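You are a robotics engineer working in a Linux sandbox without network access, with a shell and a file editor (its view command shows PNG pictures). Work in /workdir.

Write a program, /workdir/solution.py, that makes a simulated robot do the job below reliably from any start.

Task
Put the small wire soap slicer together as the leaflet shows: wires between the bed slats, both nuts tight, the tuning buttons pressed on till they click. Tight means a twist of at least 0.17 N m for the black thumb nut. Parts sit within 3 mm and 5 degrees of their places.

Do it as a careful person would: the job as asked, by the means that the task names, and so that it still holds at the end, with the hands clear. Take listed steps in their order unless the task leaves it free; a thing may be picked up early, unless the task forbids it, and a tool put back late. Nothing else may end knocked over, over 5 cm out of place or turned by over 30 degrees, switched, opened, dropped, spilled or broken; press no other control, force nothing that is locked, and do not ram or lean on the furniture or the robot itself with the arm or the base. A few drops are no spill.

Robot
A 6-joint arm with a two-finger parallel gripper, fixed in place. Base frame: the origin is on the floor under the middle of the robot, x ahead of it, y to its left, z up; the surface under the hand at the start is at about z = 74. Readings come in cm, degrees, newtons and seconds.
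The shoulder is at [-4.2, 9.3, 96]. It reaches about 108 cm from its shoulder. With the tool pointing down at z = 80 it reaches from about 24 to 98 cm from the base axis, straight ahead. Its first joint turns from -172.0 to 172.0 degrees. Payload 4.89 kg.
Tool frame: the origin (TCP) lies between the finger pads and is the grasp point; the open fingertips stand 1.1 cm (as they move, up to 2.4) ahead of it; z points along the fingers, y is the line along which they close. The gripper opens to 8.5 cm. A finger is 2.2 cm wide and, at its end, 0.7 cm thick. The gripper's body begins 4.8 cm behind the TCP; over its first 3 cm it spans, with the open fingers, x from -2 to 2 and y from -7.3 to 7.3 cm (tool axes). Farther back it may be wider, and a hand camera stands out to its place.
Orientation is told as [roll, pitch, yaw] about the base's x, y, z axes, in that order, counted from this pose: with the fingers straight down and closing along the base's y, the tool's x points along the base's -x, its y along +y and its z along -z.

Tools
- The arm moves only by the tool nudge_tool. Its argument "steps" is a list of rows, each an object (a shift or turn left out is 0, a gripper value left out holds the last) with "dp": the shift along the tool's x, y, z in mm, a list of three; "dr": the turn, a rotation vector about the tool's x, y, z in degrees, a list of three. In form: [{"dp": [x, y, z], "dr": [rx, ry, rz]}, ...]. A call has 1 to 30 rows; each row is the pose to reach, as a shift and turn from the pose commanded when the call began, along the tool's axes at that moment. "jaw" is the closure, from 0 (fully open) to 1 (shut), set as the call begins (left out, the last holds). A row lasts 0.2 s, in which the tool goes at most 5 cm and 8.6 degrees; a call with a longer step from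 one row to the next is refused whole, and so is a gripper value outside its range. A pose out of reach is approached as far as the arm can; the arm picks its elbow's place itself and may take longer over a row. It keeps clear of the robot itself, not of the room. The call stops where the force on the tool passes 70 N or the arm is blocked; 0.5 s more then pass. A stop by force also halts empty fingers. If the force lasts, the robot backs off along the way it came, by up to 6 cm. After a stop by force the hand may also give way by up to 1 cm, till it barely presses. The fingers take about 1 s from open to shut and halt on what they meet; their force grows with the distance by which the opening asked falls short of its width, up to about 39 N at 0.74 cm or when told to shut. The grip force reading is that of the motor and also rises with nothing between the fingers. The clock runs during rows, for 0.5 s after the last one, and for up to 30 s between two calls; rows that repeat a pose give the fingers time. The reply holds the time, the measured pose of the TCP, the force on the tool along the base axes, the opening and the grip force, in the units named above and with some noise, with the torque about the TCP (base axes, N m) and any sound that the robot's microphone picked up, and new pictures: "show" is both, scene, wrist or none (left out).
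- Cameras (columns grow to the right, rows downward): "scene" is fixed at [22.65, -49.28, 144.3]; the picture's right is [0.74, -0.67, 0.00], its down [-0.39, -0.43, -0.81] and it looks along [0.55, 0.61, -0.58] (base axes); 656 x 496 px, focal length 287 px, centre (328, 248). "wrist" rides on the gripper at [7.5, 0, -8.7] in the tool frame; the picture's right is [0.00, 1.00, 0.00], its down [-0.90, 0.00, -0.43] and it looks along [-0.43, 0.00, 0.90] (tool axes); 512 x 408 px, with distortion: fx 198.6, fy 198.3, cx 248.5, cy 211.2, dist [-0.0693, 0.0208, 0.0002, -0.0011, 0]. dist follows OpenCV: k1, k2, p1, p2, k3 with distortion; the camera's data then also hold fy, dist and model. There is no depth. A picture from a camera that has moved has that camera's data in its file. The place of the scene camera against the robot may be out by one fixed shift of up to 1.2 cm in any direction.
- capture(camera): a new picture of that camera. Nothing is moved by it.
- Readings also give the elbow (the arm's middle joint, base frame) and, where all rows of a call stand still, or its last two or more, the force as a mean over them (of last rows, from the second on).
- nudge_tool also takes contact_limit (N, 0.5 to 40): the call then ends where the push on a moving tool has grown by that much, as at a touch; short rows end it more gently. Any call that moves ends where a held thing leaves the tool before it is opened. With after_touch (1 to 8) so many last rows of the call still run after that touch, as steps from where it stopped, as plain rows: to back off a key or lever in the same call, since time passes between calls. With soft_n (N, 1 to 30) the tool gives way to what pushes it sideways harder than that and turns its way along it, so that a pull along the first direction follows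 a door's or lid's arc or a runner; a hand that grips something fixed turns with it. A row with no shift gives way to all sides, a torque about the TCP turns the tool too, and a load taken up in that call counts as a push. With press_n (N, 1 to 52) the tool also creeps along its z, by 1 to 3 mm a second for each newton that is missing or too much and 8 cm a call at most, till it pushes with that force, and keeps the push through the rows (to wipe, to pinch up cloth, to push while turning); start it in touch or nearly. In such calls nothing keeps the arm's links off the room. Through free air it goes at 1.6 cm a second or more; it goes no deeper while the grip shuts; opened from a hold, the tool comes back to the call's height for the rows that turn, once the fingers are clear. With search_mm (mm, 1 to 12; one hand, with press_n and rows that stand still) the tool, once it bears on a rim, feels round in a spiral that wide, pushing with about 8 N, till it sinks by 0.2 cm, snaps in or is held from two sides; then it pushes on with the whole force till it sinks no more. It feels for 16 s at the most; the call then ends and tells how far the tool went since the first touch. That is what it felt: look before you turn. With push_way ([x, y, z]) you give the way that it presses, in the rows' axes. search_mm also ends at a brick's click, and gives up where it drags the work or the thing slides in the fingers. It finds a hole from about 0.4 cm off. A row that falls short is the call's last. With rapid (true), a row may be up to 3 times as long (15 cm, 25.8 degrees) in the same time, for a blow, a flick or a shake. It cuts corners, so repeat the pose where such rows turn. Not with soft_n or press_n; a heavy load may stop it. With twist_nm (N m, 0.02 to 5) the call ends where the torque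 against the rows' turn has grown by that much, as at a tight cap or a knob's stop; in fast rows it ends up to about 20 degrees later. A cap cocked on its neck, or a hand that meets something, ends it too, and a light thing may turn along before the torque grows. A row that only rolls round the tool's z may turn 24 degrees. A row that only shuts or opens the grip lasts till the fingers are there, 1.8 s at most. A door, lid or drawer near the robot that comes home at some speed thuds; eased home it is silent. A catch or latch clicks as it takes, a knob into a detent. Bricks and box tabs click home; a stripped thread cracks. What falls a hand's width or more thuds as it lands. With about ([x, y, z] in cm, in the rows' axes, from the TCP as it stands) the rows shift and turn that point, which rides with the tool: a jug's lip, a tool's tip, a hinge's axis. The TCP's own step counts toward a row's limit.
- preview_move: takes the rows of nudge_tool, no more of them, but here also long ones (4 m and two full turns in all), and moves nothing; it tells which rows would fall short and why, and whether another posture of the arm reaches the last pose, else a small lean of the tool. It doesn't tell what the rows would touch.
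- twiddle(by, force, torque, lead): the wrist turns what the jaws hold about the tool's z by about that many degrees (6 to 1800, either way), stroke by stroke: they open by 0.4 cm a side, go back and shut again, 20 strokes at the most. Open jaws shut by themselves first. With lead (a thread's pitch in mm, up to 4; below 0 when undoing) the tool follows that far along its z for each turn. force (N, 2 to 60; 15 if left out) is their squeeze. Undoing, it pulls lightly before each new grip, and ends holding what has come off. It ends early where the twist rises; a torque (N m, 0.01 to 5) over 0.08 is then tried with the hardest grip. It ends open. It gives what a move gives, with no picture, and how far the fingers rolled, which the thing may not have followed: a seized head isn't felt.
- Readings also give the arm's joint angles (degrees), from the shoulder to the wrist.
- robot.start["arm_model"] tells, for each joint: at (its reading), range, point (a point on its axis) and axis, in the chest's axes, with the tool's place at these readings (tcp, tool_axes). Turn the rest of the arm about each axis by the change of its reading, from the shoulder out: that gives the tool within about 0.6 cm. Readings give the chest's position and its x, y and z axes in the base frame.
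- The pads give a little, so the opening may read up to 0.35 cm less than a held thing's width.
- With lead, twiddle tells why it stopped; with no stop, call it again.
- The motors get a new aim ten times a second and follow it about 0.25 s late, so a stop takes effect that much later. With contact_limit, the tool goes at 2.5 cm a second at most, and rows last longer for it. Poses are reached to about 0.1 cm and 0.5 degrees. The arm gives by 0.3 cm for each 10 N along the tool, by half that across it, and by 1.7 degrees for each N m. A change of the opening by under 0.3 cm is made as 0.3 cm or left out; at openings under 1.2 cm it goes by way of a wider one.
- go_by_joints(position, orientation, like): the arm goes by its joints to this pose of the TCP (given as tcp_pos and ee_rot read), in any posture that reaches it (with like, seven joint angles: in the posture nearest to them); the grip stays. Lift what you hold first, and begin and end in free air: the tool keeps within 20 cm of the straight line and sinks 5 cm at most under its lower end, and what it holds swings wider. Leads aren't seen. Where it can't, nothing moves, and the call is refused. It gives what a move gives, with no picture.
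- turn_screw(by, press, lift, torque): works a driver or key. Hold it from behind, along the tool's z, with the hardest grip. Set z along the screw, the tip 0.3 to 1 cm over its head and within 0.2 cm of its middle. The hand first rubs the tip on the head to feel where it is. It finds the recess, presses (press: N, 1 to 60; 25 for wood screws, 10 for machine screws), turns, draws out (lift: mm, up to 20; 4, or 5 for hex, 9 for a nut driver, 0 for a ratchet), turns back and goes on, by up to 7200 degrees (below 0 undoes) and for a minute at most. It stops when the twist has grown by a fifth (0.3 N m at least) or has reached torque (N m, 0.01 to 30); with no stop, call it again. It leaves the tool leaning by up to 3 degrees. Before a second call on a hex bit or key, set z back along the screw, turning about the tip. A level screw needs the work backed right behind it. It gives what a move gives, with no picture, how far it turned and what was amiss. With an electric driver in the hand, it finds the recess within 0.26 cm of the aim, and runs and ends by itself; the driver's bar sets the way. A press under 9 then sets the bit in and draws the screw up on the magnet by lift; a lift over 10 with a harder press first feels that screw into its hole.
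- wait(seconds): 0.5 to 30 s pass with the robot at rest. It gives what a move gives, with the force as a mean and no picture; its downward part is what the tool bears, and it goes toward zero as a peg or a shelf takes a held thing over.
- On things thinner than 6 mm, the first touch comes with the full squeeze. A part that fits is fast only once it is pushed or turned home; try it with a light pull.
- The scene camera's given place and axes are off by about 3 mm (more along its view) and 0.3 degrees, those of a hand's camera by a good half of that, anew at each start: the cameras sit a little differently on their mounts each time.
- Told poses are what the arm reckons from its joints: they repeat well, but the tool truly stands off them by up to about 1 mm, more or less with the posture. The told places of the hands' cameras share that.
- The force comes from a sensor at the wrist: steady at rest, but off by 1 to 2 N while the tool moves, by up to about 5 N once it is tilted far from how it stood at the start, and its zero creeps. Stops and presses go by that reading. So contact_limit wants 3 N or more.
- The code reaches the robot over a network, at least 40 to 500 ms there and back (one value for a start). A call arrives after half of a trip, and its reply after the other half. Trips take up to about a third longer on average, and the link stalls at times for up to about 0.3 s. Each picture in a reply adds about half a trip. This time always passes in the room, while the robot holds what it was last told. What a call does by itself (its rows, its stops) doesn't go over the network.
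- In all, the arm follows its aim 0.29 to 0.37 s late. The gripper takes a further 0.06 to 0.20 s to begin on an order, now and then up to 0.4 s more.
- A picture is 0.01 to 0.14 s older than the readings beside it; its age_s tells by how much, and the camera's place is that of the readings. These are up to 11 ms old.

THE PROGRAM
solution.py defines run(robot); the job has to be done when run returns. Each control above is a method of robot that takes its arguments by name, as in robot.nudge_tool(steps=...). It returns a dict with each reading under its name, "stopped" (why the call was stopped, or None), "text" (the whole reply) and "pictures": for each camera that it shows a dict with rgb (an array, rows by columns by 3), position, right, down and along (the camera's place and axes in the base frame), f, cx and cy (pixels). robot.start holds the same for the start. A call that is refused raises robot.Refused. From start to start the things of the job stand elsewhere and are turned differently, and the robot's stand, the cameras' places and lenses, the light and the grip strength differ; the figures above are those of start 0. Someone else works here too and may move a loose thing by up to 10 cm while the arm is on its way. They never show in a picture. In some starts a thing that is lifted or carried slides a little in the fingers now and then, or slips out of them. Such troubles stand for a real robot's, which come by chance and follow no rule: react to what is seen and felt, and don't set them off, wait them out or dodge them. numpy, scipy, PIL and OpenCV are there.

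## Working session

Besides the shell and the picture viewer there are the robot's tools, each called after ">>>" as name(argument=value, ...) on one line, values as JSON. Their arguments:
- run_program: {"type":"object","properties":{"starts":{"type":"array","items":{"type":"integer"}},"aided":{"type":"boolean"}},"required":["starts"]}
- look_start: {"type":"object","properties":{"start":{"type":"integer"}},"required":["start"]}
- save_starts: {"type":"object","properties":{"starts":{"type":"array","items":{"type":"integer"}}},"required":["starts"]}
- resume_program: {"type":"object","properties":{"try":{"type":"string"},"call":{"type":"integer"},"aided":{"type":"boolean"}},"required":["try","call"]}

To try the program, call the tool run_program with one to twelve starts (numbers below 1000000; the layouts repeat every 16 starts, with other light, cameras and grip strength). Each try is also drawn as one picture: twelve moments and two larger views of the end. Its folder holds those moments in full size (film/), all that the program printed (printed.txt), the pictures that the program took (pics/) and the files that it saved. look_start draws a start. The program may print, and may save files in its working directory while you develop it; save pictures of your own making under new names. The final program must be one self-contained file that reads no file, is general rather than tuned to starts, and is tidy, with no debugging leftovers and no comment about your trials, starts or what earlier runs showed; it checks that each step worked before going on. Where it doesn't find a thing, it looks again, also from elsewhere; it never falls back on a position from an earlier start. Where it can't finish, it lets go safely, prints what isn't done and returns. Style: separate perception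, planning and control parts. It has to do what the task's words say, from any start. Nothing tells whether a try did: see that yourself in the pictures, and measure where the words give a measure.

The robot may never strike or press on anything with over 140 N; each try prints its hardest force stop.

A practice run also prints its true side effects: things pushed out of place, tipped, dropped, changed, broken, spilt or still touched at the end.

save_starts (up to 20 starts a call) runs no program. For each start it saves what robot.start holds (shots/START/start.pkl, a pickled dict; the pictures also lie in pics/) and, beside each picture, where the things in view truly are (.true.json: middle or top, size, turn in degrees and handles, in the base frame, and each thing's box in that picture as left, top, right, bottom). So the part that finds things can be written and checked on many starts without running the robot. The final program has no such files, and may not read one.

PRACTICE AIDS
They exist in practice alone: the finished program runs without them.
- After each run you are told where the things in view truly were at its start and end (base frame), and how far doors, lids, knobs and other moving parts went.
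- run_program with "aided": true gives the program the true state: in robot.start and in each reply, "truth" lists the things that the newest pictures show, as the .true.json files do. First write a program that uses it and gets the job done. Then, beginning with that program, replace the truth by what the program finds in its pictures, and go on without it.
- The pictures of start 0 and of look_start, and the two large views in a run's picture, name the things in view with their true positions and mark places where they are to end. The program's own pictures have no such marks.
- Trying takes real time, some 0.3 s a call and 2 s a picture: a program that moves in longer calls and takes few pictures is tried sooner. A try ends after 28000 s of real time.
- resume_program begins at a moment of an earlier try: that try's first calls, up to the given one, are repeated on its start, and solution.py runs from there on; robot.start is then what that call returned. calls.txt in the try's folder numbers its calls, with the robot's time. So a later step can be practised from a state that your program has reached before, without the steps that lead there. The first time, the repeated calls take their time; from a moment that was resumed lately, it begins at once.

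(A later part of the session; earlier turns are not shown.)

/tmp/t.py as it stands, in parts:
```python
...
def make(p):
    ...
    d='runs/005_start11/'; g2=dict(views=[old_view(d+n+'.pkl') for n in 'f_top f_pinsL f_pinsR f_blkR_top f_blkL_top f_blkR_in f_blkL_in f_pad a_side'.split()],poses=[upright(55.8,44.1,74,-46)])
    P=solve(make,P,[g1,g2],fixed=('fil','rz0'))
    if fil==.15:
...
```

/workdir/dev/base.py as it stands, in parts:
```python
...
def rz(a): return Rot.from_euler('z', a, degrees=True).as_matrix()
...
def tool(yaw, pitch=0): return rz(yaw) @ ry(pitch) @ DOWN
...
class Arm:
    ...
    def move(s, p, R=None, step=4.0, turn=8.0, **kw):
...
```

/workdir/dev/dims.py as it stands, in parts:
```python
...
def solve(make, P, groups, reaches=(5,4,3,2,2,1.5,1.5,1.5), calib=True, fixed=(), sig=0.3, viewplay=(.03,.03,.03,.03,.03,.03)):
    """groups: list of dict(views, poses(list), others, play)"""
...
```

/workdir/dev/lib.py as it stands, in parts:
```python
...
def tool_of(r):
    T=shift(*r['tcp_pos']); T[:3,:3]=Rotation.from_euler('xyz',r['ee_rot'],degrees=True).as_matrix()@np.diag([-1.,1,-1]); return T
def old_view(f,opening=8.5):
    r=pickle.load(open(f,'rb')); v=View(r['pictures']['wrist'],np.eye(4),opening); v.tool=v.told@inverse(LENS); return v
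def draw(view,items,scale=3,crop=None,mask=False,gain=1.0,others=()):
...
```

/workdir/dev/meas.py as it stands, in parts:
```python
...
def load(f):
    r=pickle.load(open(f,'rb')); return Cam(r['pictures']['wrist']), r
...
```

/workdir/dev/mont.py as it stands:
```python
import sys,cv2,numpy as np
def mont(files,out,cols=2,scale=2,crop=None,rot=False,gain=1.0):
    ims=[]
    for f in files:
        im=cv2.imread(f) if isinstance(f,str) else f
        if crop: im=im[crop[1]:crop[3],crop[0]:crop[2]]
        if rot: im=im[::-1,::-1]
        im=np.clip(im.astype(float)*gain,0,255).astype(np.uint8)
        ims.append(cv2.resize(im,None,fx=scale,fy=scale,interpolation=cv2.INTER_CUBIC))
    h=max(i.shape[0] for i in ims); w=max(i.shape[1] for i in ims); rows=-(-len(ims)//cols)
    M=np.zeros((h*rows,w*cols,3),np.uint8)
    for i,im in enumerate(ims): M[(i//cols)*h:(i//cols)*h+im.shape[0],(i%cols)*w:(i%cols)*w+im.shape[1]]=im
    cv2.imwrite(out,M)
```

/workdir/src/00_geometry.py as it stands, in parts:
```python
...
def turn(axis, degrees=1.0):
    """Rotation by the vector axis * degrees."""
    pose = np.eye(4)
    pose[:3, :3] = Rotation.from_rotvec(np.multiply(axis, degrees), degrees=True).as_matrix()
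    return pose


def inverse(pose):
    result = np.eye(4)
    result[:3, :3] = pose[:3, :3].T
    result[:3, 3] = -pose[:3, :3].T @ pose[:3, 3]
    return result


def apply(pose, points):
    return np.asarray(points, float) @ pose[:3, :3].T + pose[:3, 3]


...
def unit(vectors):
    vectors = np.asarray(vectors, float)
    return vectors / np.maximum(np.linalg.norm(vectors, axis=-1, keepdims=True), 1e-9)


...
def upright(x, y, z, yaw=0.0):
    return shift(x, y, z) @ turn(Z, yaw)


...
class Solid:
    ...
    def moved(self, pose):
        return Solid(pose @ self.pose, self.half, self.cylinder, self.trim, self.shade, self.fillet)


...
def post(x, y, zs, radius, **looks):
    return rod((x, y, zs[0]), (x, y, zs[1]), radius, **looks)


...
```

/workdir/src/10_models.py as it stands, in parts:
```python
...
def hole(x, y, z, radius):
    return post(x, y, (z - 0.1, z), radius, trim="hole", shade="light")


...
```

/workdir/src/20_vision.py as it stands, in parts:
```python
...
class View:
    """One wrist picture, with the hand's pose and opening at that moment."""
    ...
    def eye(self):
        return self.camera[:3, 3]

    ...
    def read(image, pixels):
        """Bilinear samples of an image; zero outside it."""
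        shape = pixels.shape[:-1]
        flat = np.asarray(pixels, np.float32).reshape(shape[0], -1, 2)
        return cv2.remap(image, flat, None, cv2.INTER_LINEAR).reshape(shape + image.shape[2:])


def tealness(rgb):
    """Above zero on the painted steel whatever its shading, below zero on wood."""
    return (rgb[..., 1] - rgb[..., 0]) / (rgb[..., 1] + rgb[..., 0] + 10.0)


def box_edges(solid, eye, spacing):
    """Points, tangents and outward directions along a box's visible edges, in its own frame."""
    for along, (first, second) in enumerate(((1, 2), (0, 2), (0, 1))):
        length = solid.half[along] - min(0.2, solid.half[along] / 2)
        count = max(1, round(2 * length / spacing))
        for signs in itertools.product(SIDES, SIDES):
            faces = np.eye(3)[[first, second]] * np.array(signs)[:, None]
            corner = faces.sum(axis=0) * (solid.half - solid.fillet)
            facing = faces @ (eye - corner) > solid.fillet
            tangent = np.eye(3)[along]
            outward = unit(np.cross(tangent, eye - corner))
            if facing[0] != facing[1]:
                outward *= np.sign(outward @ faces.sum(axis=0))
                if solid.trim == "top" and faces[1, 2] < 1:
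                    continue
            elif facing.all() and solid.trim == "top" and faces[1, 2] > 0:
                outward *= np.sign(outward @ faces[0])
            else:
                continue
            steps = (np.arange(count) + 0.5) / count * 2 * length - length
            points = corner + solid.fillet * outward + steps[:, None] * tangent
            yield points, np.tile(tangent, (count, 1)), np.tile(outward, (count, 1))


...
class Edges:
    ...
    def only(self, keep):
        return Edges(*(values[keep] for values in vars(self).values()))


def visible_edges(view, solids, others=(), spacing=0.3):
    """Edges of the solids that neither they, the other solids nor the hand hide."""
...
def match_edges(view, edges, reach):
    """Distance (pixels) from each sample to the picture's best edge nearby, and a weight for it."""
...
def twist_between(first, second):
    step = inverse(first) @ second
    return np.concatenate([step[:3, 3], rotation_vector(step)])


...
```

```bash
cd /workdir; cat > /tmp/t2.py <<'EOF'
src=open('/tmp/t.py').read().split('for fil in')[0]; exec(src)
import matplotlib
EOF
python3 /tmp/t2.py 2>&1 | tail -1
cat > /tmp/t2.py <<'EOF'
src=open('/tmp/t.py').read().split('for fil in')[0]; exec(src)
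m1,m2,p1,p2=pickle.load(open('/tmp/m.pkl','rb'))
P=dict(fil=.2,bw=1.15,bz0=0,bz=2,y0=-4.37,y1=2.43,rx=10.5,rw=1.05,L=11.2,rz0=0,rz=2,kw=.75,k0=3.85,k1=5.85,k2=7.0,k3=10.85,kz=3.8,sz=2.65,pw=.85,p0=-10.7,p1=-8.9,pz=2.15)
np.set_printoptions(precision=0,linewidth=200)
for f,m,p,op in (('runs/006_start21/c4.pkl',m1,p1,0),('runs/005_start11/f_blkR_in.pkl',m2,p2,8.5)):
    v=old_view(f,op); v.mount=m
    e=visible_edges(v,[s.moved(p) for s in make(P)])
    loc=apply(inverse(p),e.points)
    for si in (0,1):
      for low in (0,1):
        for sg in (-1,1):
          k=(e.source==si)&((loc[:,2]<1)==low)&(sg*(loc[:,1]-(P['y0'],P['y1'])[si])>0)
          if k.sum()<8: continue
          off=np.arange(-5,5.1,1.); line=e.pixels[k][:,None]+off[None,:,None]*e.normals[k][:,None]
          pr=v.read(v.rgb,line).mean(0); mm,ww=match_edges(v,e.only(k),2.5)
          print(f[-10:],si,'low' if low else 'top',k.sum(),'miss %.2f sd %.2f'%(np.median(mm),mm.std())); print(pr.T, '\n',100*tealness(pr))
EOF
python3 /tmp/t2.py
```

```text
ModuleNotFoundError: No module named 'matplotlib'
t21/c4.pkl 0 top 58 miss 0.38 sd 0.31
[[ 97.  98.  99. 100. 101.  99.  98. 101. 106. 110. 113.]
 [139. 141. 141. 138. 129. 112.  94.  87.  87.  89.  91.]
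 [129. 130. 131. 127. 116.  96.  75.  65.  63.  64.  66.]] 
 [ 17.  17.  17.  15.  12.   6.  -2.  -7.  -9. -10. -10.]
t21/c4.pkl 0 top 58 miss 0.28 sd 0.48
[[ 98. 100.  98.  92.  83.  72.  69.  73.  77.  81.  84.]
 [138. 139. 135. 122. 100.  76.  63.  61.  63.  65.  67.]
 [129. 130. 125. 112.  88.  63.  48.  45.  46.  48.  49.]] 
 [ 16.  16.  15.  13.   9.   2.  -5.  -9. -10. -10. -10.]
t21/c4.pkl 1 top 41 miss -0.19 sd 0.37
[[121. 121. 121. 122. 119. 114. 115. 120. 124. 127. 130.]
 [160. 160. 159. 153. 136. 114. 101.  98.  99. 101. 103.]
 [150. 150. 148. 140. 121.  95.  78.  73.  72.  73.  74.]] 
 [ 13.  14.  13.  11.   6.   0.  -6.  -9. -11. -11. -11.]
t21/c4.pkl 1 low 52 miss -2.11 sd 0.94
[[107.  96.  90.  92.  94.  93.  95. 100. 106. 111. 115.]
 [145. 126. 108.  98.  91.  83.  79.  81.  85.  89.  93.]
 [133. 113.  93.  81.  72.  63.  59.  59.  62.  65.  68.]] 
 [ 14.  13.   9.   3.  -1.  -5.  -8. -10. -10. -10. -10.]
lkR_in.pkl 0 top 24 miss -0.14 sd 0.30
[[142. 142. 142. 152. 171. 154. 153. 162. 166. 168. 170.]
 [191. 192. 193. 198. 197. 151. 129. 129. 131. 133. 134.]
 [174. 174. 175. 178. 173. 119.  91.  88.  89.  90.  91.]] 
 [ 14.  15.  15.  13.   7.  -1.  -8. -11. -11. -11. -11.]
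lkR_in.pkl 0 low 31 miss -0.87 sd 0.19
[[58. 58. 62. 59. 35. 32. 37. 43. 49. 55. 60.]
 [77. 75. 74. 64. 33. 26. 29. 33. 38. 43. 47.]
 [61. 59. 58. 49. 20. 13. 17. 20. 23. 27. 30.]] 
 [ 13.  12.   8.   4.  -2.  -9. -11. -11. -11. -11. -11.]
lkR_in.pkl 1 top 29 miss -0.55 sd 0.38
[[127. 131. 143. 157. 153. 140. 149. 155. 158. 160. 162.]
 [191. 193. 201. 202. 171. 132. 126. 128. 131. 132. 134.]
 [174. 177. 183. 180. 144.  99.  89.  89.  91.  92.  94.]] 
 [19. 19. 17. 12.  5. -3. -8. -9. -9. -9. -9.]
lkR_in.pkl 1 low 35 miss 0.11 sd 0.51
[[106. 105. 111. 117.  99.  51.  41.  47.  51.  55.  60.]
 [147. 131. 123. 120.  97.  46.  34.  38.  41.  45.  50.]
 [126. 106.  95.  92.  72.  27.  19.  24.  27.  30.  33.]] 
 [16. 11.  5.  1. -1. -5. -9. -9. -9. -9. -9.]
```

```bash
cd /workdir; python3 - <<'EOF'
s=open('src/20_vision.py').read()
old=s[s.index("            facing = faces @ (eye - corner) > solid.fillet"):s.index("            steps = (np.arange(count) + 0.5) / count * 2 * length - length")]
new='''            tangent = np.eye(3)[along]
            facing = faces @ unit(eye - corner)
            outward = unit(np.cross(tangent, eye - corner))
            top = faces[1, 2] > 0
            if solid.trim == "top" and top and facing[1] > GRAZING:
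                outward *= np.sign(outward @ faces[0])
            elif solid.trim != "top" and facing.min() < 0.03 and facing.max() > GRAZING:
                outward *= np.sign(outward @ faces.sum(axis=0))
            else:
                continue
'''
s=s.replace(old,new).replace("def box_edges(","GRAZING = 0.45     # a face seen at a flatter angle mirrors its surroundings and has no clear edge\n\n\ndef box_edges(")
open('src/20_vision.py','w').write(s)
EOF
sed -i "s/fixed=('fil','rz0')/fixed=('fil','rz0','bz0')/" /tmp/t.py; python3 /tmp/t.py
```

```text
support 0.933 rms 0.348 n 5742
bw=1.159(6)  bz=1.658(18)  y0=-4.375(12)  y1=2.443(11)  rx=10.431(12)  rw=1.114(9)  L=11.198(17)  rz=1.690(18)  kw=0.839(13)  k0=3.853(25)  k1=5.880(27)  k2=7.183(55)  k3=10.876(22)  kz=3.521(25)  sz=2.371(43)  pw=0.827(12)  p0=-10.729(20)  p1=-8.887(19)  pz=2.024(23)
  mount [ 0.058 -0.29   0.219 -0.038 -0.027 -0.02 ] swell -0.01 ['[55.314 52.400 74.003 | yaw -38.48 lean 0.03]']
  mount [-0.    -0.132  0.493 -0.146 -0.098 -0.078] swell -0.07 ['[55.627 44.046 74.041 | yaw -46.20 lean 0.01]']
support 0.930 rms 0.339 n 5715
bw=1.161(6)  bz=1.780(18)  y0=-4.370(11)  y1=2.445(11)  rx=10.430(12)  rw=1.118(8)  L=11.196(16)  rz=1.803(18)  kw=0.838(13)  k0=3.857(26)  k1=5.882(27)  k2=7.182(55)  k3=10.882(22)  kz=3.569(25)  sz=2.424(43)  pw=0.826(12)  p0=-10.725(19)  p1=-8.883(18)  pz=2.066(23)
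  mount [ 0.061 -0.271  0.177 -0.046 -0.033 -0.024] swell -0.01 ['[55.311 52.396 74.003 | yaw -38.48 lean 0.03]']
  mount [ 0.    -0.106  0.454 -0.157 -0.105 -0.081] swell -0.06 ['[55.633 44.049 74.036 | yaw -46.20 lean 0.01]']
support 0.933 rms 0.336 n 5716
bw=1.164(6)  bz=1.897(18)  y0=-4.372(11)  y1=2.439(10)  rx=10.428(11)  rw=1.124(8)  L=11.205(16)  rz=1.911(18)  kw=0.839(13)  k0=3.843(27)  k1=5.874(26)  k2=7.172(56)  k3=10.878(21)  kz=3.616(25)  sz=2.473(43)  pw=0.824(12)  p0=-10.728(19)  p1=-8.886(18)  pz=2.108(23)
  mount [ 0.061 -0.255  0.136 -0.057 -0.033 -0.024] swell -0.00 ['[55.313 52.400 74.002 | yaw -38.48 lean 0.02]']
  mount [-0.001 -0.083  0.418 -0.175 -0.107 -0.083] swell -0.05 ['[55.644 44.057 74.031 | yaw -46.20 lean 0.02]']
```

View /workdir/pics/a.png

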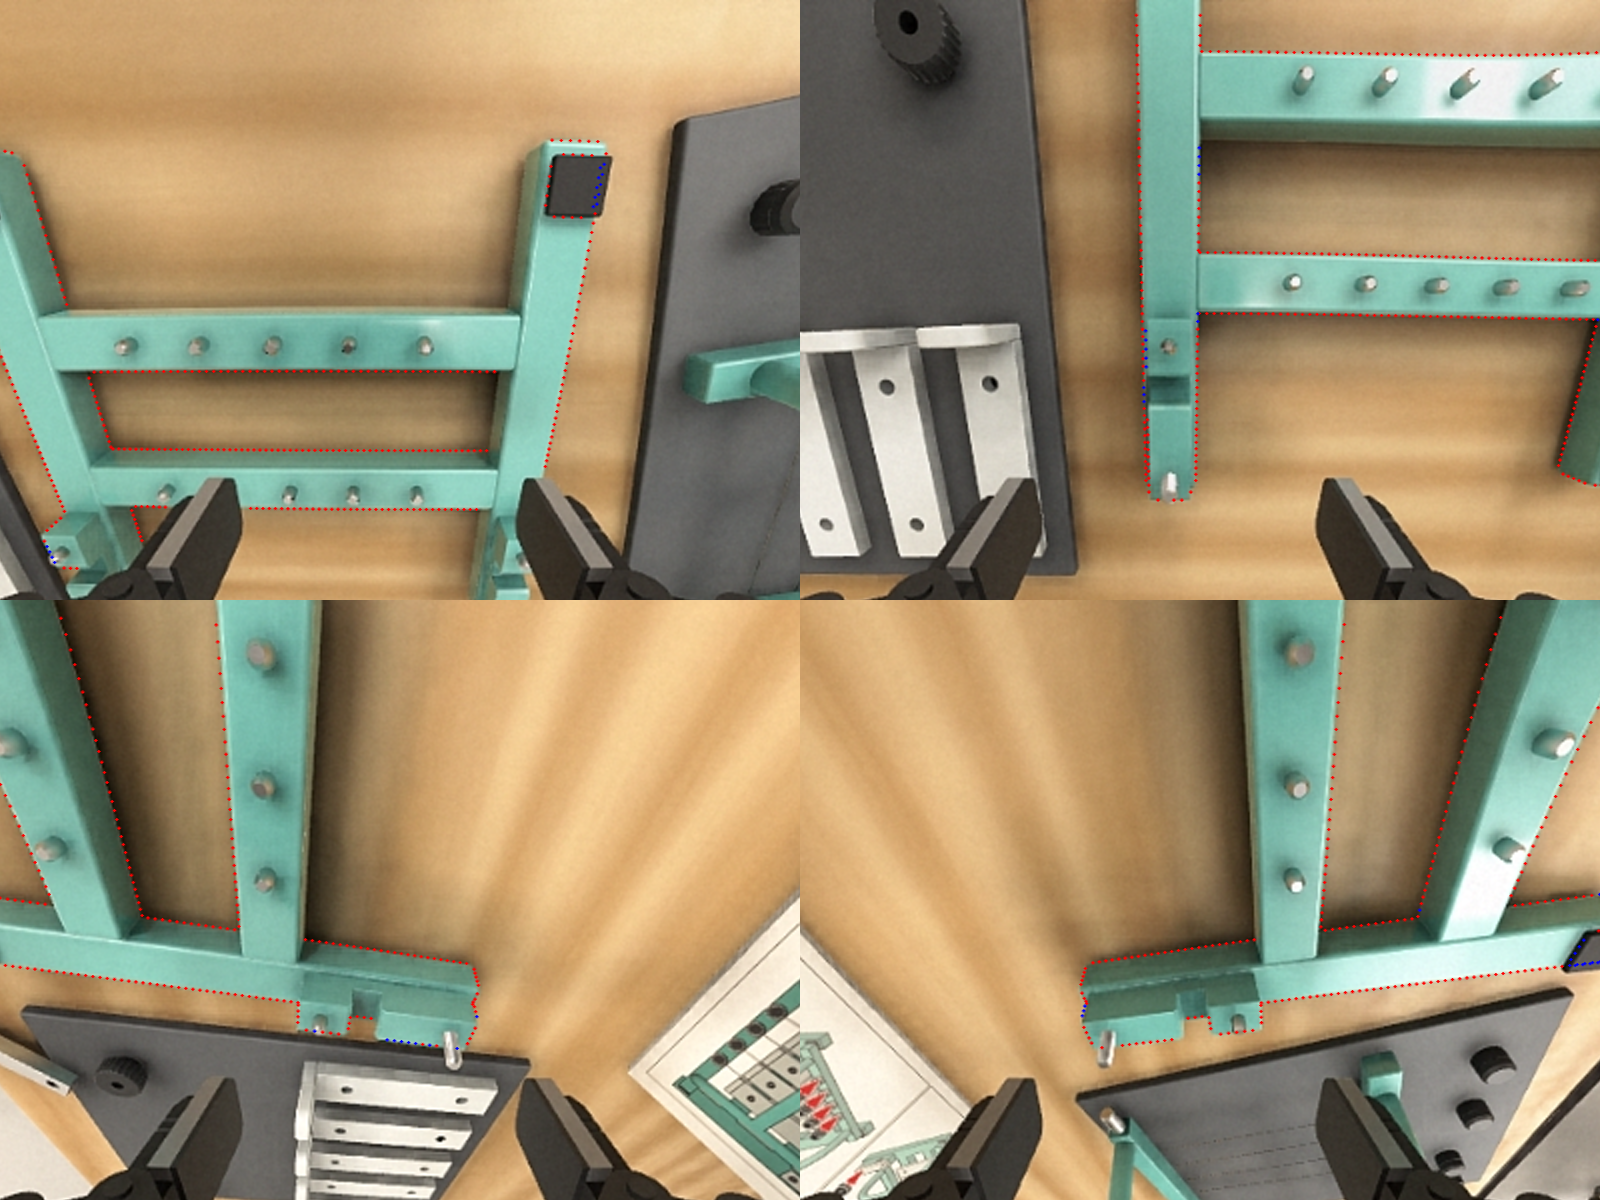

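```bash
cd /workdir; cat dev/base.py > solution.py; cat >> solution.py <<'EOF'
def run(robot):
    a = Arm(robot)
    T = {}
    for t in robot.start['truth']: T.setdefault(t['name'], []).append(t)
    def W(t, p): return np.array([*t['centre'][:2], 74.0]) + rz(t['yaw']) @ np.array(p, float)
    def touch(name, t, p, dy=90, safe=9):
        q = W(t, p); R = tool(t['yaw'] + dy)
        up = a.p.copy(); up[2] = max(up[2], 74 + safe); a.move(up)
        a.move([q[0], q[1], up[2]], R)
        a.move(q + [0, 0, 2.45 + 0.5], R)
        f0 = a.last['ft_force']
        a.last = robot.nudge_tool(steps=[{'dp': [0, 0, 0.7 * k]} for k in range(1, 20)], contact_limit=3)
        txt = a.last['stopped']; z1 = a.p[2]; f1 = a.last['ft_force']
        a.last = robot.nudge_tool(steps=[{}] * 3)
        z2 = a.p[2]; f2 = a.last['ft_force']
        a.last = robot.nudge_tool(steps=[{'dp': [0, 0, 1.0]}] * 4)
        print(f'{name:10s} z {z1-76.45:.2f} {z2-76.45:.2f} {a.p[2]-76.45:.2f} fz {f0[2]} {f1[2]} {f2[2]} {a.last["ft_force"][2]}', txt if name=='table' else '')
    F = T['slicer frame'][0]; A = T['four wire arm'][0]
    a.move([40,40,100], tool(45), jaw=1.0)
    touch('table', F, (0, 7, 0)); print(a.last['text']); touch('table2', F, (0, -9, 0))
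    touch('rail', F, (10.4, -1, 2)); touch('railL', F, (-10.4, -1, 2)); touch('bar', F, (7.9, 2.4, 2)); touch('pin', F, (0, 2.4, 2.9))
    touch('pad', F, (10.4, -9.8, 2.4)); touch('block', F, (10.4, 8.3, 3.8), 0); touch('dowel', F, (10.4, 4.8, 4.6)); touch('stud', F, (10.4, 9.9, 5.6))
    s = T['bed slat'][1]
    touch('slat', s, (0, 0, 1.9)); touch('stop', s, (0, -5.2, 4.6)); touch('board', s, (0, -9, 0.8))
    touch('nut', T['black thumb nut'][0], (0, 0, 2.3), 0)
    touch('button', T['tuning button'][2], (0, 0, 2.3), safe=20)
    touch('aboard', A, (0, -12, 0.8)); touch('tuner', A, (1.45, -8.2, 4.3), safe=10); touch('fbar', A, (10.6, -8.2, 2.4), 90, safe=20)
    touch('handle', A, (0, 0, 13.2), safe=20)
    a.move(a.p + [0, 0, 5])
EOF
```

```text
(no output)
```

```bash
cd /workdir; sed -i "s/touch('fbar', A, (10.6, -8.2, 2.4), 90, safe=20)/touch('rbar', A, (0, 8.4, 2.4), 0, safe=20)/" solution.py
```

```text
(no output)
```

>>> run_program(starts=[11], aided=true)

```text
start 11: the program ran to its end; ended at 209 s after 116 calls; force stops 0; side effects: none; picture: runs/007_start11/film.png
truly, at the start (base frame, cm): slicer frame middle [55.8, 44.1, 76.8], turned -46.0 degrees; four wire arm middle [37.7, 67.7, 81.0], turned -37.0 degrees; bed slat middle [75.2, 37.6, 76.7], turned -45.0 degrees; bed slat middle [78.5, 34.3, 76.7], turned -45.0 degrees; bed slat middle [81.8, 30.9, 76.7], turned -45.0 degrees; bed slat middle [85.2, 27.6, 76.7], turned -45.0 degrees; bed slat middle [88.5, 24.3, 76.7], turned -45.0 degrees; bearing strap middle [89.4, 13.3, 74.4], turned 44.0 degrees; bearing strap middle [60.0, 20.9, 75.0], turned 104.0 degrees; tuning button middle [22.6, 61.2, 75.5], turned -37.0 degrees; tuning button middle [25.7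, 59.4, 75.5], turned -161.0 degrees; tuning button middle [31.4, 54.6, 75.5], turned -37.0 degrees; tuning button middle [35.8, 51.3, 75.5], turned -37.0 degrees; black thumb nut middle [64.6, 25.7, 75.5], turned 148.0 degrees; black thumb nut middle [77.5, 14.6, 75.5], turned -45.0 degrees
truly, at the end (base frame, cm): slicer frame middle [55.8, 44.1, 76.8], turned -46.0 degrees; four wire arm middle [37.7, 67.7, 81.0], turned -37.0 degrees; bed slat middle [75.2, 37.6, 76.7], turned -45.0 degrees; bed slat middle [78.5, 34.3, 76.7], turned -45.0 degrees; bed slat middle [81.8, 30.9, 76.7], turned -45.0 degrees; bed slat middle [85.2, 27.6, 76.7], turned -45.0 degrees; bed slat middle [88.5, 24.3, 76.7], turned -45.0 degrees; bearing strap middle [89.4, 13.3, 74.4], turned 44.0 degrees; bearing strap middle [60.0, 20.9, 75.0], turned 104.0 degrees; tuning button middle [22.6, 61.2, 75.5], turned -37.0 degrees; tuning button middle [25.7, 59.4, 75.5], turned -161.0 degrees; tuning button middle [31.4, 54.6, 75.5], turned -37.0 degrees; tuning button middle [35.8, 51.3, 75.5], turned -37.0 degrees; black thumb nut middle [64.6, 25.7, 75.5], turned 148.0 degrees; black thumb nut middle [77.5, 14.6, 75.5], turned -45.0 degrees; slicer arm board middle [35.5, 64.7, 74.4], turned -37.0 degrees
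table      z -0.01 -0.01 -0.01 fz 0.4 0.3 0.1 2.9 stopped in row 11: the force on the tool changed by as much as was asked; the commanded pose now lies on the row's line, as far along as the tool got
t: 13.7
tcp_pos: [60.84, 48.9, 76.44]
ee_rot: [0.1, -0.1, 43.8]
ft_force: [-0.1, -0.3, 2.9]
mean force: [-0.2, -0.17, 2.52]
wrist_torque: [0.0, 0.05, 0.02]
width: 0.0
grasp_force: 17.0
joint angles: [31.2, 47.4, 0.0, 80.5, 128.0, 89.9, -12.6]
elbow: [32.41, 16.8, 124.69]
joints allow a turn about the tool's z of: [180.0, -160.0]
chest position: [-0.01, 0.01, 96.0]
chest axes: [[1.0, 0.0, 0.0001], [0.0, 1.0, 0.0], [-0.0001, 0.0, 1.0]]
table2     z -0.02 -0.02 -0.02 fz -0.1 0.2 -0.1 2.7 
rail       z 2.20 2.20 2.20 fz 0.1 0.2 -0.3 2.3 
railL      z 2.17 2.17 2.17 fz 0.2 0.3 0.2 2.6 
bar        z 2.20 2.20 2.20 fz 0.2 0.4 0.1 2.5 
pin        z 2.98 2.98 2.98 fz 0.0 0.5 0.6 2.8 
pad        z 2.57 2.57 2.57 fz 0.0 -0.1 -0.1 2.5 
block      z 3.95 3.95 3.95 fz -0.3 0.6 0.1 2.7 
dowel      z 4.64 4.64 4.64 fz 0.1 0.9 0.3 2.9 
stud       z 5.55 5.55 5.55 fz 0.3 0.8 0.2 2.7 
slat       z 1.69 1.69 1.68 fz -0.1 0.6 0.2 2.9 
stop       z 4.59 4.59 4.59 fz 0.1 0.3 0.0 2.5 
board      z 0.79 0.79 0.79 fz 0.2 0.7 0.4 2.8 
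nut        z 2.28 2.28 2.28 fz 0.0 0.5 0.2 2.8 
button     z 2.27 2.27 2.27 fz 0.3 0.3 0.4 2.9 
aboard     z 0.76 0.76 0.75 fz 0.4 0.5 0.5 3.0 
tuner      z 3.87 3.87 3.87 fz 0.2 0.7 0.4 2.9 
rbar       z 2.39 2.39 2.38 fz 0.2 0.8 0.3 2.7 
handle     z 13.18 13.18 13.17 fz 0.2 0.7 0.2 2.8
```

```bash
cd /workdir; cat > /tmp/t.py <<'EOF'
exec(open('/workdir/dev/dims.py').read())
def make(p):
    paint = dict(shade="teal", fillet=p['fil'])
    S=[box((-9.4, 9.4), (y - p['bw'], y + p['bw']), (p['bz0'], p['bz']), **paint) for y in (p['y0'],p['y1'])]
    for side in SIDES:
        x = side * p['rx']; xk=side*p['kx']; xp=side*p['px']
        S += [box((x - p['rw'], x + p['rw']), (-p['L'], p['L']), (p['rz0'], p['rz']), **paint),
              box((xk - p['kw'], xk + p['kw']), (p['k0'], p['k1']), (2, p['kz']), shade="teal", fillet=0.08),
              box((xk - p['kw'], xk + p['kw']), (p['k2'], p['k3']), (2, p['kz']), shade="teal", fillet=0.08),
              box((xk - p['kw'], xk + p['kw']), (p['k1'], p['k2']), (2, p['sz']), shade="teal", fillet=0.05),
              box((xp - p['pw'], xp + p['pw']), (p['p0'], p['p1']), (2.2, p['pz']), shade="dark",fillet=.05),
              post(x, 9.8, (3.97, 5.6), 0.3, trim="none")]
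    return S
if __name__=='__main__':
  for fil in (0.15,0.3,0.45):
    P=dict(fil=fil,bw=1.15,bz0=0,bz=2.2,y0=-4.37,y1=2.43,rx=10.4,kx=10.4,px=10.4,rw=1.1,L=11.2,rz0=0,rz=2.2,kw=.8,k0=3.85,k1=5.85,k2=7.05,k3=10.85,kz=3.97,sz=2.8,pw=.9,p0=-10.7,p1=-8.9,pz=2.58)
    d='runs/006_start21/'; g1=dict(views=[old_view(d+f'c{i}.pkl',0) for i in range(9)],poses=[upright(55.4,52.5,74,-38.5)])
    d='runs/005_start11/'; g2=dict(views=[old_view(d+n+'.pkl') for n in 'f_top f_pinsL f_pinsR f_blkR_top f_blkL_top f_blkR_in f_blkL_in f_pad a_side'.split()],poses=[upright(55.8,44.1,74,-46)])
    P=solve(make,P,[g1,g2],fixed=('fil','rz','bz','kz','pz'))
    if fil==.3:
        pickle.dump((g1['mount'],g2['mount'],g1['poses'][0],g2['poses'][0]),open('/tmp/m.pkl','wb'))
EOF
python3 /tmp/t.py
```

```text
support 0.940 rms 0.331 n 5610
bw=1.158(6)  bz0=0.459(19)  y0=-4.353(12)  y1=2.438(11)  rx=10.413(13)  kx=10.340(15)  px=10.303(20)  rw=1.107(9)  L=11.161(16)  rz0=0.388(22)  kw=0.907(12)  k0=3.836(27)  k1=5.862(25)  k2=7.154(55)  k3=10.862(21)  sz=2.798(39)  pw=0.902(18)  p0=-10.669(18)  p1=-8.941(25)
  mount [ 0.071 -0.114 -0.126 -0.069 -0.058 -0.037] swell -0.02 ['[55.310 52.393 73.999 | yaw -38.47 lean 0.02]']
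  mount [-0.018  0.101  0.188 -0.142 -0.101 -0.082] swell -0.03 ['[55.683 44.075 74.000 | yaw -46.20 lean 0.03]']
support 0.940 rms 0.321 n 5607
bw=1.170(6)  bz0=0.296(19)  y0=-4.368(11)  y1=2.429(10)  rx=10.419(13)  kx=10.339(15)  px=10.257(18)  rw=1.123(9)  L=11.196(16)  rz0=0.237(21)  kw=0.882(12)  k0=3.841(24)  k1=5.840(25)  k2=7.079(55)  k3=10.826(20)  sz=2.780(37)  pw=0.916(15)  p0=-10.666(17)  p1=-8.899(22)
  mount [ 0.072 -0.14  -0.069 -0.06  -0.06  -0.039] swell -0.04 ['[55.317 52.403 74.000 | yaw -38.47 lean 0.02]']
  mount [-0.011  0.057  0.231 -0.171 -0.11  -0.088] swell -0.03 ['[55.681 44.078 74.008 | yaw -46.21 lean 0.03]']
support 0.934 rms 0.344 n 4119
bw=1.176(7)  bz0=0.184(23)  y0=-4.376(19)  y1=2.401(18)  rx=10.428(14)  kx=10.343(16)  px=10.241(19)  rw=1.134(9)  L=11.229(21)  rz0=0.100(22)  kw=0.859(13)  k0=3.819(29)  k1=5.812(31)  k2=7.046(55)  k3=10.781(26)  sz=2.773(35)  pw=0.913(15)  p0=-10.668(23)  p1=-8.904(27)
  mount [ 0.076 -0.112 -0.029  0.054 -0.068 -0.043] swell 0.01 ['[55.327 52.414 74.000 | yaw -38.47 lean 0.01]']
  mount [-0.01   0.073  0.265 -0.052 -0.124 -0.067] swell 0.00 ['[55.692 44.086 74.011 | yaw -46.24 lean 0.02]']
```

```bash
cd /workdir; cat > /tmp/t3.py <<'EOF'
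exec(open('/workdir/dev/dims.py').read())
m1,m2,p1,p2=pickle.load(open('/tmp/m.pkl','rb'))
d1='runs/006_start21/'; d2='runs/005_start11/'
def V(d,names,m,op):
    vs=[old_view(d+n+'.pkl',op) for n in names.split()]
    for v in vs: v.mount=m
    return vs
T=(.05,)*6
print('pins')
def mk(p):
    S=[post(p['pitch']*k,y,(2.2,3.0),p['r'],trim='outline',fillet=.08) for k in range(-2,3) for y in (p['y0'],p['y1'])]
    for s in SIDES: S+=[post(s*p['dx'],p['dy'],(3.97,4.66),p['dr'],fillet=.08),post(s*p['sx'],p['sy'],(3.97,5.57),p['sr'],fillet=.08)]
    return S
g1=dict(views=V(d1,'c0 c1 c2 c3 c4 c5 c6 c7 c8',m1,0),poses=[p1],play=[.001]*6); g2=dict(views=V(d2,'f_top f_pinsL f_pinsR f_blkR_top f_blkL_top f_blkR_in f_blkL_in f_pad a_side',m2,8.5),poses=[p2],play=[.001]*6)
P=solve(mk,dict(pitch=2.9,y0=-4.37,y1=2.43,r=.28,dx=10.4,dy=4.83,dr=.28,sx=10.4,sy=9.9,sr=.3),[g1,g2],calib=False,reaches=(3,2.5,2,2,1.5,1.5))
ims=[draw(g2['views'][i],[(mk(P),p2)],4,c) for i,c in ((5,(230,20,350,290)),)]
print('slat')
def mk(p): return [box((-p['w'], p['w']), (p['s1'], p['e']), (0, .9), trim="top", shade="light"),box((-p['sw'], p['sw']), (-5.55, p['s1']), (0, 3.8), shade="light", fillet=0.1),hole(0, p['h0'], .9, p['r']), hole(0, p['h1'], .9, p['r'])]
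g1=dict(views=V(d1,'s0 s1 s2 s3',m1,0),poses=[upright(69.6,39.8,74.8,126),upright(74.7,36.4,74.8,-45),upright(78,33,74.8,-45)],play=(1,1,.05,.05,.05,5))
g2=dict(views=V(d2,'s_top s_side f_blkR_top',m2,8.5),poses=[upright(75.2,37.6,74.8,-45),upright(78.5,34.3,74.8,-45),upright(81.8,30.9,74.8,-45)],play=(1,1,.05,.05,.05,5))
P=solve(mk,dict(w=1.3,sw=1.3,s1=-4.9,e=5.55,h0=-3.2,h1=3.6,r=.33),[g1,g2],calib=False)
ims+=[draw(g2['views'][1],[(mk(P),q) for q in g2['poses']],4,'auto')]
print('strap')
def mk(p): return [box((-p['w'], p['w']), (-p['L'], p['L']), (0, .9), trim="top"),hole(0, p['h0'], .9, p['r0']), hole(0, p['h1'], .9, p['r1'])]
g2=dict(views=V(d2,'strap0',m2,8.5),poses=[upright(89.4,13.3,74,44)]); g3=dict(views=V(d2,'strap1 nut f_pad f_top',m2,8.5),poses=[upright(60,20.9,74.55,104)@turn(X,-8)],play=(1,1,.3,10,.5,5))
for g in (g2,g3): P=solve(mk,dict(w=.8,L=3.5,h0=-2.6,h1=2.6,r0=.35,r1=.35),[g],calib=False)
ims+=[draw(g3['views'][0],[(mk(P),g3['poses'][0])],4,'auto')]
print('nut')
def mk(p): return [post(0,0,(0,1.5),p['r'],shade='dark',fillet=.08),hole(0,0,1.5,p['h'])]
g=dict(views=V(d2,'nut strap1 f_pad f_blkR_top s_side',m2,8.5),poses=[upright(64.6,25.7,74.8)]); P=solve(mk,dict(r=1.25,h=.3),[g],calib=False)
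ims+=[draw(g['views'][0],[(mk(P),g['poses'][0])],6,'auto')]
print('arm')
def mk(p):
    paint = dict(shade="teal", fillet=0.2)
    S=[box((-p['fx'], p['fx']), (p['fy'] - p['fw'], p['fy'] + p['fw']), (p['z0'], 1.6), **paint),box((-p['rx'], p['rx']), (p['ry'] - p['rw'], p['ry'] + p['rw']), (p['z0'], 1.6), **paint),
       box((-8.3, 8.3), (p['hy']-p['hw'], p['hy']+p['hw']), (p['hz0'],p['hz1']), **paint)]
    for s in SIDES: S+=[rod((s*p['rx'],p['ry'],p['az']),(s*p['ax'],p['ry'],p['az']),p['ar'],shade='light')]
    for k in range(4): S+=[post(p['tp']*(k-1.5),p['ty'],(1.6,2.1),.8,trim='none'),post(p['tp']*(k-1.5),p['ty'],(2.1,3.1),p['tr'],trim='outline',fillet=.1)]
    for side in SIDES:
        bow=[(side*p['bx'],p['by']+p['ba']*math.cos(a),p['bz']+p['bb']*math.sin(a)) for a in np.linspace(0,math.pi,17)]
        S+=[rod(a,b,p['br'],trim='sides',shade='teal') for a,b in zip(bow,bow[1:])]
    return S
g1=dict(views=V(d1,'A0 A1 A2 A3 a_side a_side2 a_tun a_stub',m1,0),poses=[upright(33,74.7,74.8,-34)],play=(.05,.05,.05,.05,.05,5)); g2=dict(views=V(d2,'a_top a_front a_side a_tuner button',m2,8.5),poses=[upright(37.7,67.7,74.8,-37)],play=(.05,.05,.05,.05,.05,5))
P=dict(fx=11.3,fy=-8.2,fw=.8,rx=9.2,ry=8.2,rw=.8,z0=.1,hy=0,hw=.8,hz0=10.8,hz1=12.4,az=.8,ax=11.2,ar=.5,tp=2.9,ty=-8.2,tr=.25,bx=8.3,by=0,ba=8.2,bz=1.2,bb=10.4,br=.8)
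P=solve(mk,P,[g1,g2],calib=False,reaches=(7,6,5,4,3,2,2,1.5,1.5),fixed=('hz1',))
mont(ims,'pics/a.png',4,.7)
mont([draw(g['views'][i],[(mk(P),g['poses'][0])],2,(40,0,460,330)) for g,i in ((g1,4),(g1,6),(g1,7),(g2,0))],'pics/b.png',2,1)
EOF
python3 /tmp/t3.py
```

```text
pins
support 0.777 rms 0.409 n 3844
pitch=2.851(3)  y0=-4.378(9)  y1=2.402(9)  r=0.294(5)  dx=10.375(11)  dy=4.706(12)  dr=0.273(8)  sx=10.372(10)  sy=9.909(14)  sr=0.251(8)
  mount [ 0.072 -0.14  -0.069 -0.06  -0.06  -0.039] swell -0.08 ['[55.317 52.403 74.000 | yaw -38.47 lean 0.02]']
  mount [-0.011  0.057  0.231 -0.171 -0.11  -0.088] swell 0.01 ['[55.681 44.078 74.008 | yaw -46.21 lean 0.03]']
slat
support 0.964 rms 0.217 n 2264
w=1.292(7)  sw=1.249(25)  s1=-4.836(15)  e=5.568(21)  h0=-3.036(13)  h1=3.764(17)  r=0.313(8)
  mount [ 0.072 -0.14  -0.069 -0.06  -0.06  -0.039] swell 0.18 ['[69.529 39.718 74.769 | yaw 125.45 lean 0.00]', '[74.678 36.292 74.783 | yaw -45.52 lean 0.00]', '[77.971 32.937 74.797 | yaw -45.61 lean 0.00]']
  mount [-0.011  0.057  0.231 -0.171 -0.11  -0.088] swell -0.12 ['[75.109 37.569 74.807 | yaw -45.05 lean 0.00]', '[78.432 34.241 74.805 | yaw -45.02 lean 0.00]', '[81.760 30.919 74.801 | yaw -45.02 lean 0.00]']
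strap
support 1.000 rms 0.136 n 80
w=0.806(15)  L=3.481(31)  h0=-2.593(43)  h1=2.627(41)  r0=0.350(25)  r1=0.360(22)
  mount [-0.011  0.057  0.231 -0.171 -0.11  -0.088] swell -0.00 ['[89.342 13.268 74.000 | yaw 43.75 lean 0.00]']
support 1.000 rms 0.244 n 320
w=0.778(9)  L=3.489(20)  h0=-2.587(23)  h1=2.598(23)  r0=0.342(13)  r1=0.355(12)
  mount [-0.011  0.057  0.231 -0.171 -0.11  -0.088] swell -0.00 ['[60.045 20.910 74.513 | yaw 103.62 lean 7.75]']
nut
support 0.772 rms 0.383 n 295
r=1.264(12)  h=0.314(13)
  mount [-0.011  0.057  0.231 -0.171 -0.11  -0.088] swell -0.01 ['[64.559 25.722 74.798 | yaw -0.01 lean 0.00]']
arm
support 0.745 rms 0.445 n 5531
fx=10.871(21)  fy=-8.167(36)  fw=1.073(10)  rx=9.446(26)  ry=8.026(41)  rw=1.047(22)  z0=0.213(19)  hy=-0.045(39)  hw=0.864(13)  hz0=10.965(21)  az=0.952(32)  ax=10.893(38)  ar=0.280(20)  tp=2.840(9)  ty=-8.181(37)  tr=0.282(9)  bx=8.417(8)  by=-0.090(37)  ba=8.442(23)  bz=3.692(82)  bb=8.159(89)  br=0.645(6)
  mount [ 0.072 -0.14  -0.069 -0.06  -0.06  -0.039] swell 0.00 ['[32.985 74.667 74.751 | yaw -34.16 lean 0.03]']
  mount [-0.011  0.057  0.231 -0.171 -0.11  -0.088] swell -0.05 ['[37.690 67.744 74.734 | yaw -36.59 lean 0.04]']
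```

View /workdir/pics/b.png

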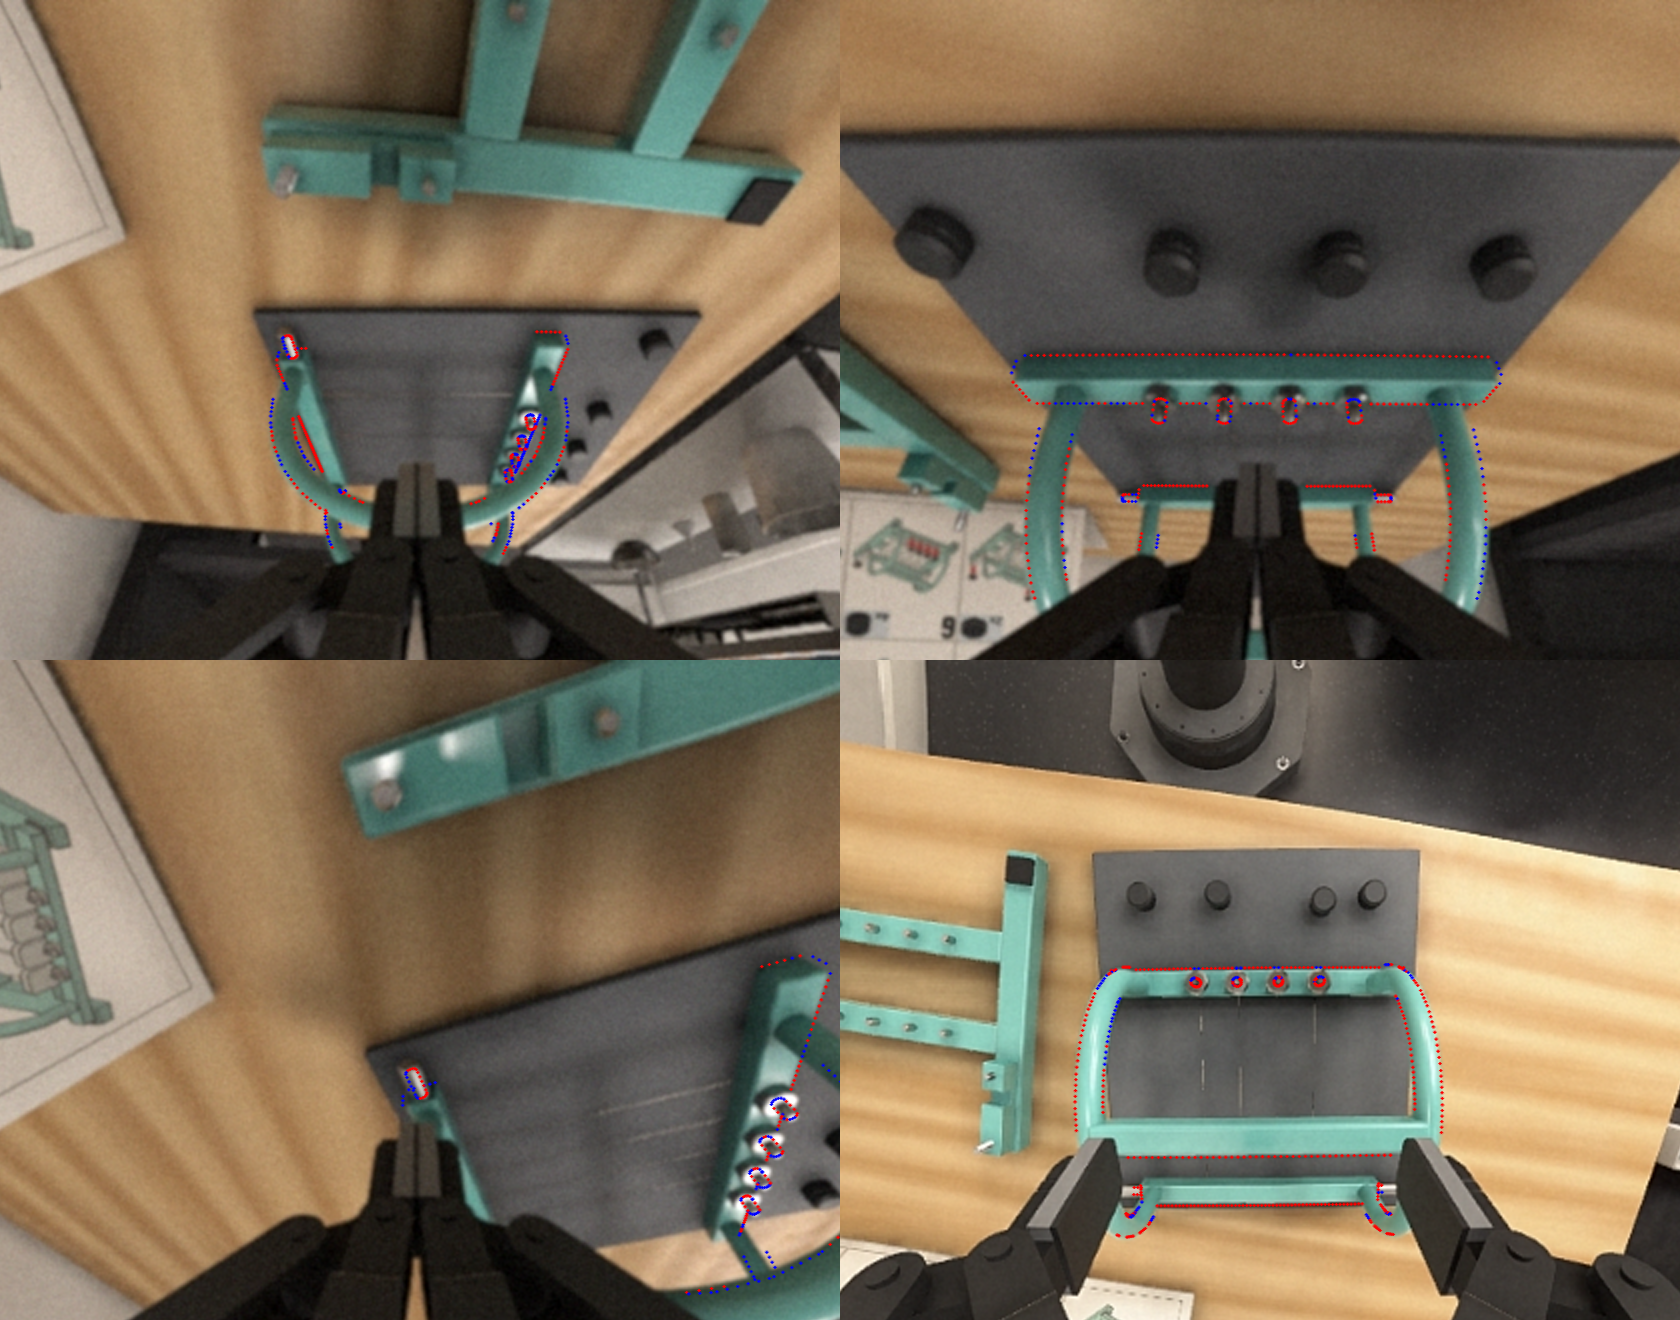

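```bash
cd /workdir; cat > /tmp/t4.py <<'EOF'
exec(open('/tmp/t3.py').read().split("print('pins')")[0])
def mk(p):
    paint = dict(shade="teal", fillet=0.25)
    S=[box((-p['fx'], p['fx']), (p['fy'] - p['fw'], p['fy'] + p['fw']), (p['z0'], 1.6), **paint),box((-p['rx'], p['rx']), (p['ry'] - p['fw'], p['ry'] + p['fw']), (p['z0'], 1.6), **paint),
       box((-8.3, 8.3), (p['hy']-p['hw'], p['hy']+p['hw']), (p['hz0'],p['hz1']), **paint)]
    for s in SIDES: S+=[rod((s*p['rx'],p['ry'],.8),(s*11.3,p['ry'],.8),.5,trim='none')]
    for k in range(4): S+=[post(2.85*(k-1.5),p['ty'],(1.6,2.1),.8,trim='none'),post(2.85*(k-1.5),p['ty'],(2.1,3.1),p['tr'],trim='outline',fillet=.1)]
    for side in SIDES:
        n=2/p['n']
        bow=[(side*p['bx'],p['by']+p['ba']*np.sign(math.cos(a))*abs(math.cos(a))**n,p['bz']+p['bb']*abs(math.sin(a))**n) for a in np.linspace(0,math.pi,17)]
        bow=[(bow[0][0],bow[0][1],1.5)]+bow+[(bow[-1][0],bow[-1][1],1.5)]
        S+=[rod(a,b,p['br'],trim='sides',shade='teal') for a,b in zip(bow,bow[1:])]
    return S
g1=dict(views=V(d1,'A0 A1 A2 A3 a_side a_side2 a_tun a_stub',m1,0),poses=[upright(33,74.7,74.8,-34)],play=(.05,.05,.02,.05,.05,5)); g2=dict(views=V(d2,'a_top a_front a_side a_tuner button',m2,8.5),poses=[upright(37.7,67.7,74.8,-37)],play=(.05,.05,.02,.05,.05,5))
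P=dict(fx=11.2,fy=-8.1,fw=.9,rx=9.3,ry=8.1,z0=.1,hy=0,hw=.85,hz0=10.9,hz1=12.4,ty=-8.1,tr=.28,bx=8.35,by=0,ba=8.1,bz=2.2,bb=9.5,br=.7,n=2.2)
for it in range(2): P=solve(mk,P,[g1,g2],calib=False,reaches=(5,4,3,2,2,1.5,1.5),fixed=('hz1',))
mont([draw(g['views'][i],[(mk(P),g['poses'][0])],2,(40,0,460,330)) for g,i in ((g1,4),(g1,6))],'pics/b.png',2,1)
EOF
python3 /tmp/t4.py
```

```text
support 0.768 rms 0.438 n 5547
fx=10.874(21)  fy=-8.171(36)  fw=1.082(10)  rx=9.442(27)  ry=8.007(39)  z0=0.151(18)  hy=-0.048(39)  hw=0.869(13)  hz0=10.907(20)  ty=-8.189(37)  tr=0.287(9)  bx=8.419(8)  by=-0.094(37)  ba=8.273(16)  bz=3.020(132)  bb=8.555(127)  br=0.635(6)  n=2.353(25)
  mount [ 0.072 -0.14  -0.069 -0.06  -0.06  -0.039] swell -0.06 ['[32.978 74.675 74.783 | yaw -34.21 lean 0.03]']
  mount [-0.011  0.057  0.231 -0.171 -0.11  -0.088] swell -0.11 ['[37.689 67.735 74.790 | yaw -36.63 lean 0.02]']
support 0.795 rms 0.428 n 5583
fx=10.880(21)  fy=-8.171(36)  fw=1.087(10)  rx=9.443(29)  ry=8.008(39)  z0=0.149(18)  hy=-0.049(39)  hw=0.876(13)  hz0=10.910(20)  ty=-8.191(37)  tr=0.292(9)  bx=8.415(7)  by=-0.083(36)  ba=8.140(13)  bz=4.270(99)  bb=7.359(93)  br=0.637(6)  n=2.164(23)
  mount [ 0.072 -0.14  -0.069 -0.06  -0.06  -0.039] swell -0.12 ['[32.982 74.674 74.788 | yaw -34.20 lean 0.03]']
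  mount [-0.011  0.057  0.231 -0.171 -0.11  -0.088] swell -0.12 ['[37.692 67.745 74.787 | yaw -36.61 lean 0.01]']
```

```bash
cd /workdir; cat > /tmp/t5.py <<'EOF'
exec(open('/workdir/dev/lib.py').read())
ims=[]
for s in range(16):
    r=pickle.load(open(f'shots/{s}/start.pkl','rb')); v=View(r['pictures']['wrist'],tool_of(r),8.5)
    print(s,twist_between(LENS,inverse(v.tool)@v.told),v.focal,v.centre,v.distortion[:2])
    if s<8: ims.append(v.rgb[225:365,150:350,::-1])
mont([np.clip(255*(i/255)**.6,0,255).astype(np.uint8) for i in ims],'pics/a.png',4,2)
EOF
python3 /tmp/t5.py
```

```text
0 [ 0.04   0.128 -0.061  0.003 -0.006  0.092] [198.6 198.3] [248.5 211.2] [-0.069  0.021]
1 [ 0.01  -0.011 -0.116 -0.099 -0.065 -0.021] [198.6 198.3] [248.5 211.2] [-0.069  0.021]
2 [-0.05   0.075 -0.042 -0.089  0.015 -0.012] [198.6 198.3] [248.5 211.2] [-0.069  0.021]
3 [ 0.05  -0.009 -0.108 -0.089  0.018 -0.056] [198.6 198.3] [248.5 211.2] [-0.069  0.021]
4 [ 0.04  -0.035 -0.16  -0.176  0.073  0.103] [198.6 198.3] [248.5 211.2] [-0.069  0.021]
5 [-0.1    0.051 -0.131 -0.099  0.051  0.068] [198.6 198.3] [248.5 211.2] [-0.069  0.021]
6 [ 0.03   0.106 -0.06  -0.061 -0.064 -0.051] [198.6 198.3] [248.5 211.2] [-0.069  0.021]
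7 [ 0.075  0.059 -0.113  0.016 -0.107 -0.086] [198.6 198.3] [248.5 211.2] [-0.069  0.021]
8 [-0.067 -0.025 -0.134 -0.053  0.097  0.032] [198.6 198.3] [248.5 211.2] [-0.069  0.021]
9 [-0.08  -0.035 -0.16  -0.03   0.028 -0.084] [198.6 198.3] [248.5 211.2] [-0.069  0.021]
10 [ 0.019 -0.049 -0.142 -0.174  0.038 -0.005] [198.6 198.3] [248.5 211.2] [-0.069  0.021]
11 [-0.04  -0.036 -0.121 -0.012 -0.022  0.004] [198.6 198.3] [248.5 211.2] [-0.069  0.021]
12 [-0.085  0.045 -0.108 -0.145  0.078  0.031] [198.6 198.3] [248.5 211.2] [-0.069  0.021]
13 [ 0.047  0.037 -0.09  -0.073 -0.102  0.055] [198.6 198.3] [248.5 211.2] [-0.069  0.021]
14 [-0.05   0.056 -0.095 -0.117  0.037  0.039] [198.6 198.3] [248.5 211.2] [-0.069  0.021]
15 [ 0.03   0.093 -0.056 -0.125  0.041 -0.099] [198.6 198.3] [248.5 211.2] [-0.069  0.021]
```

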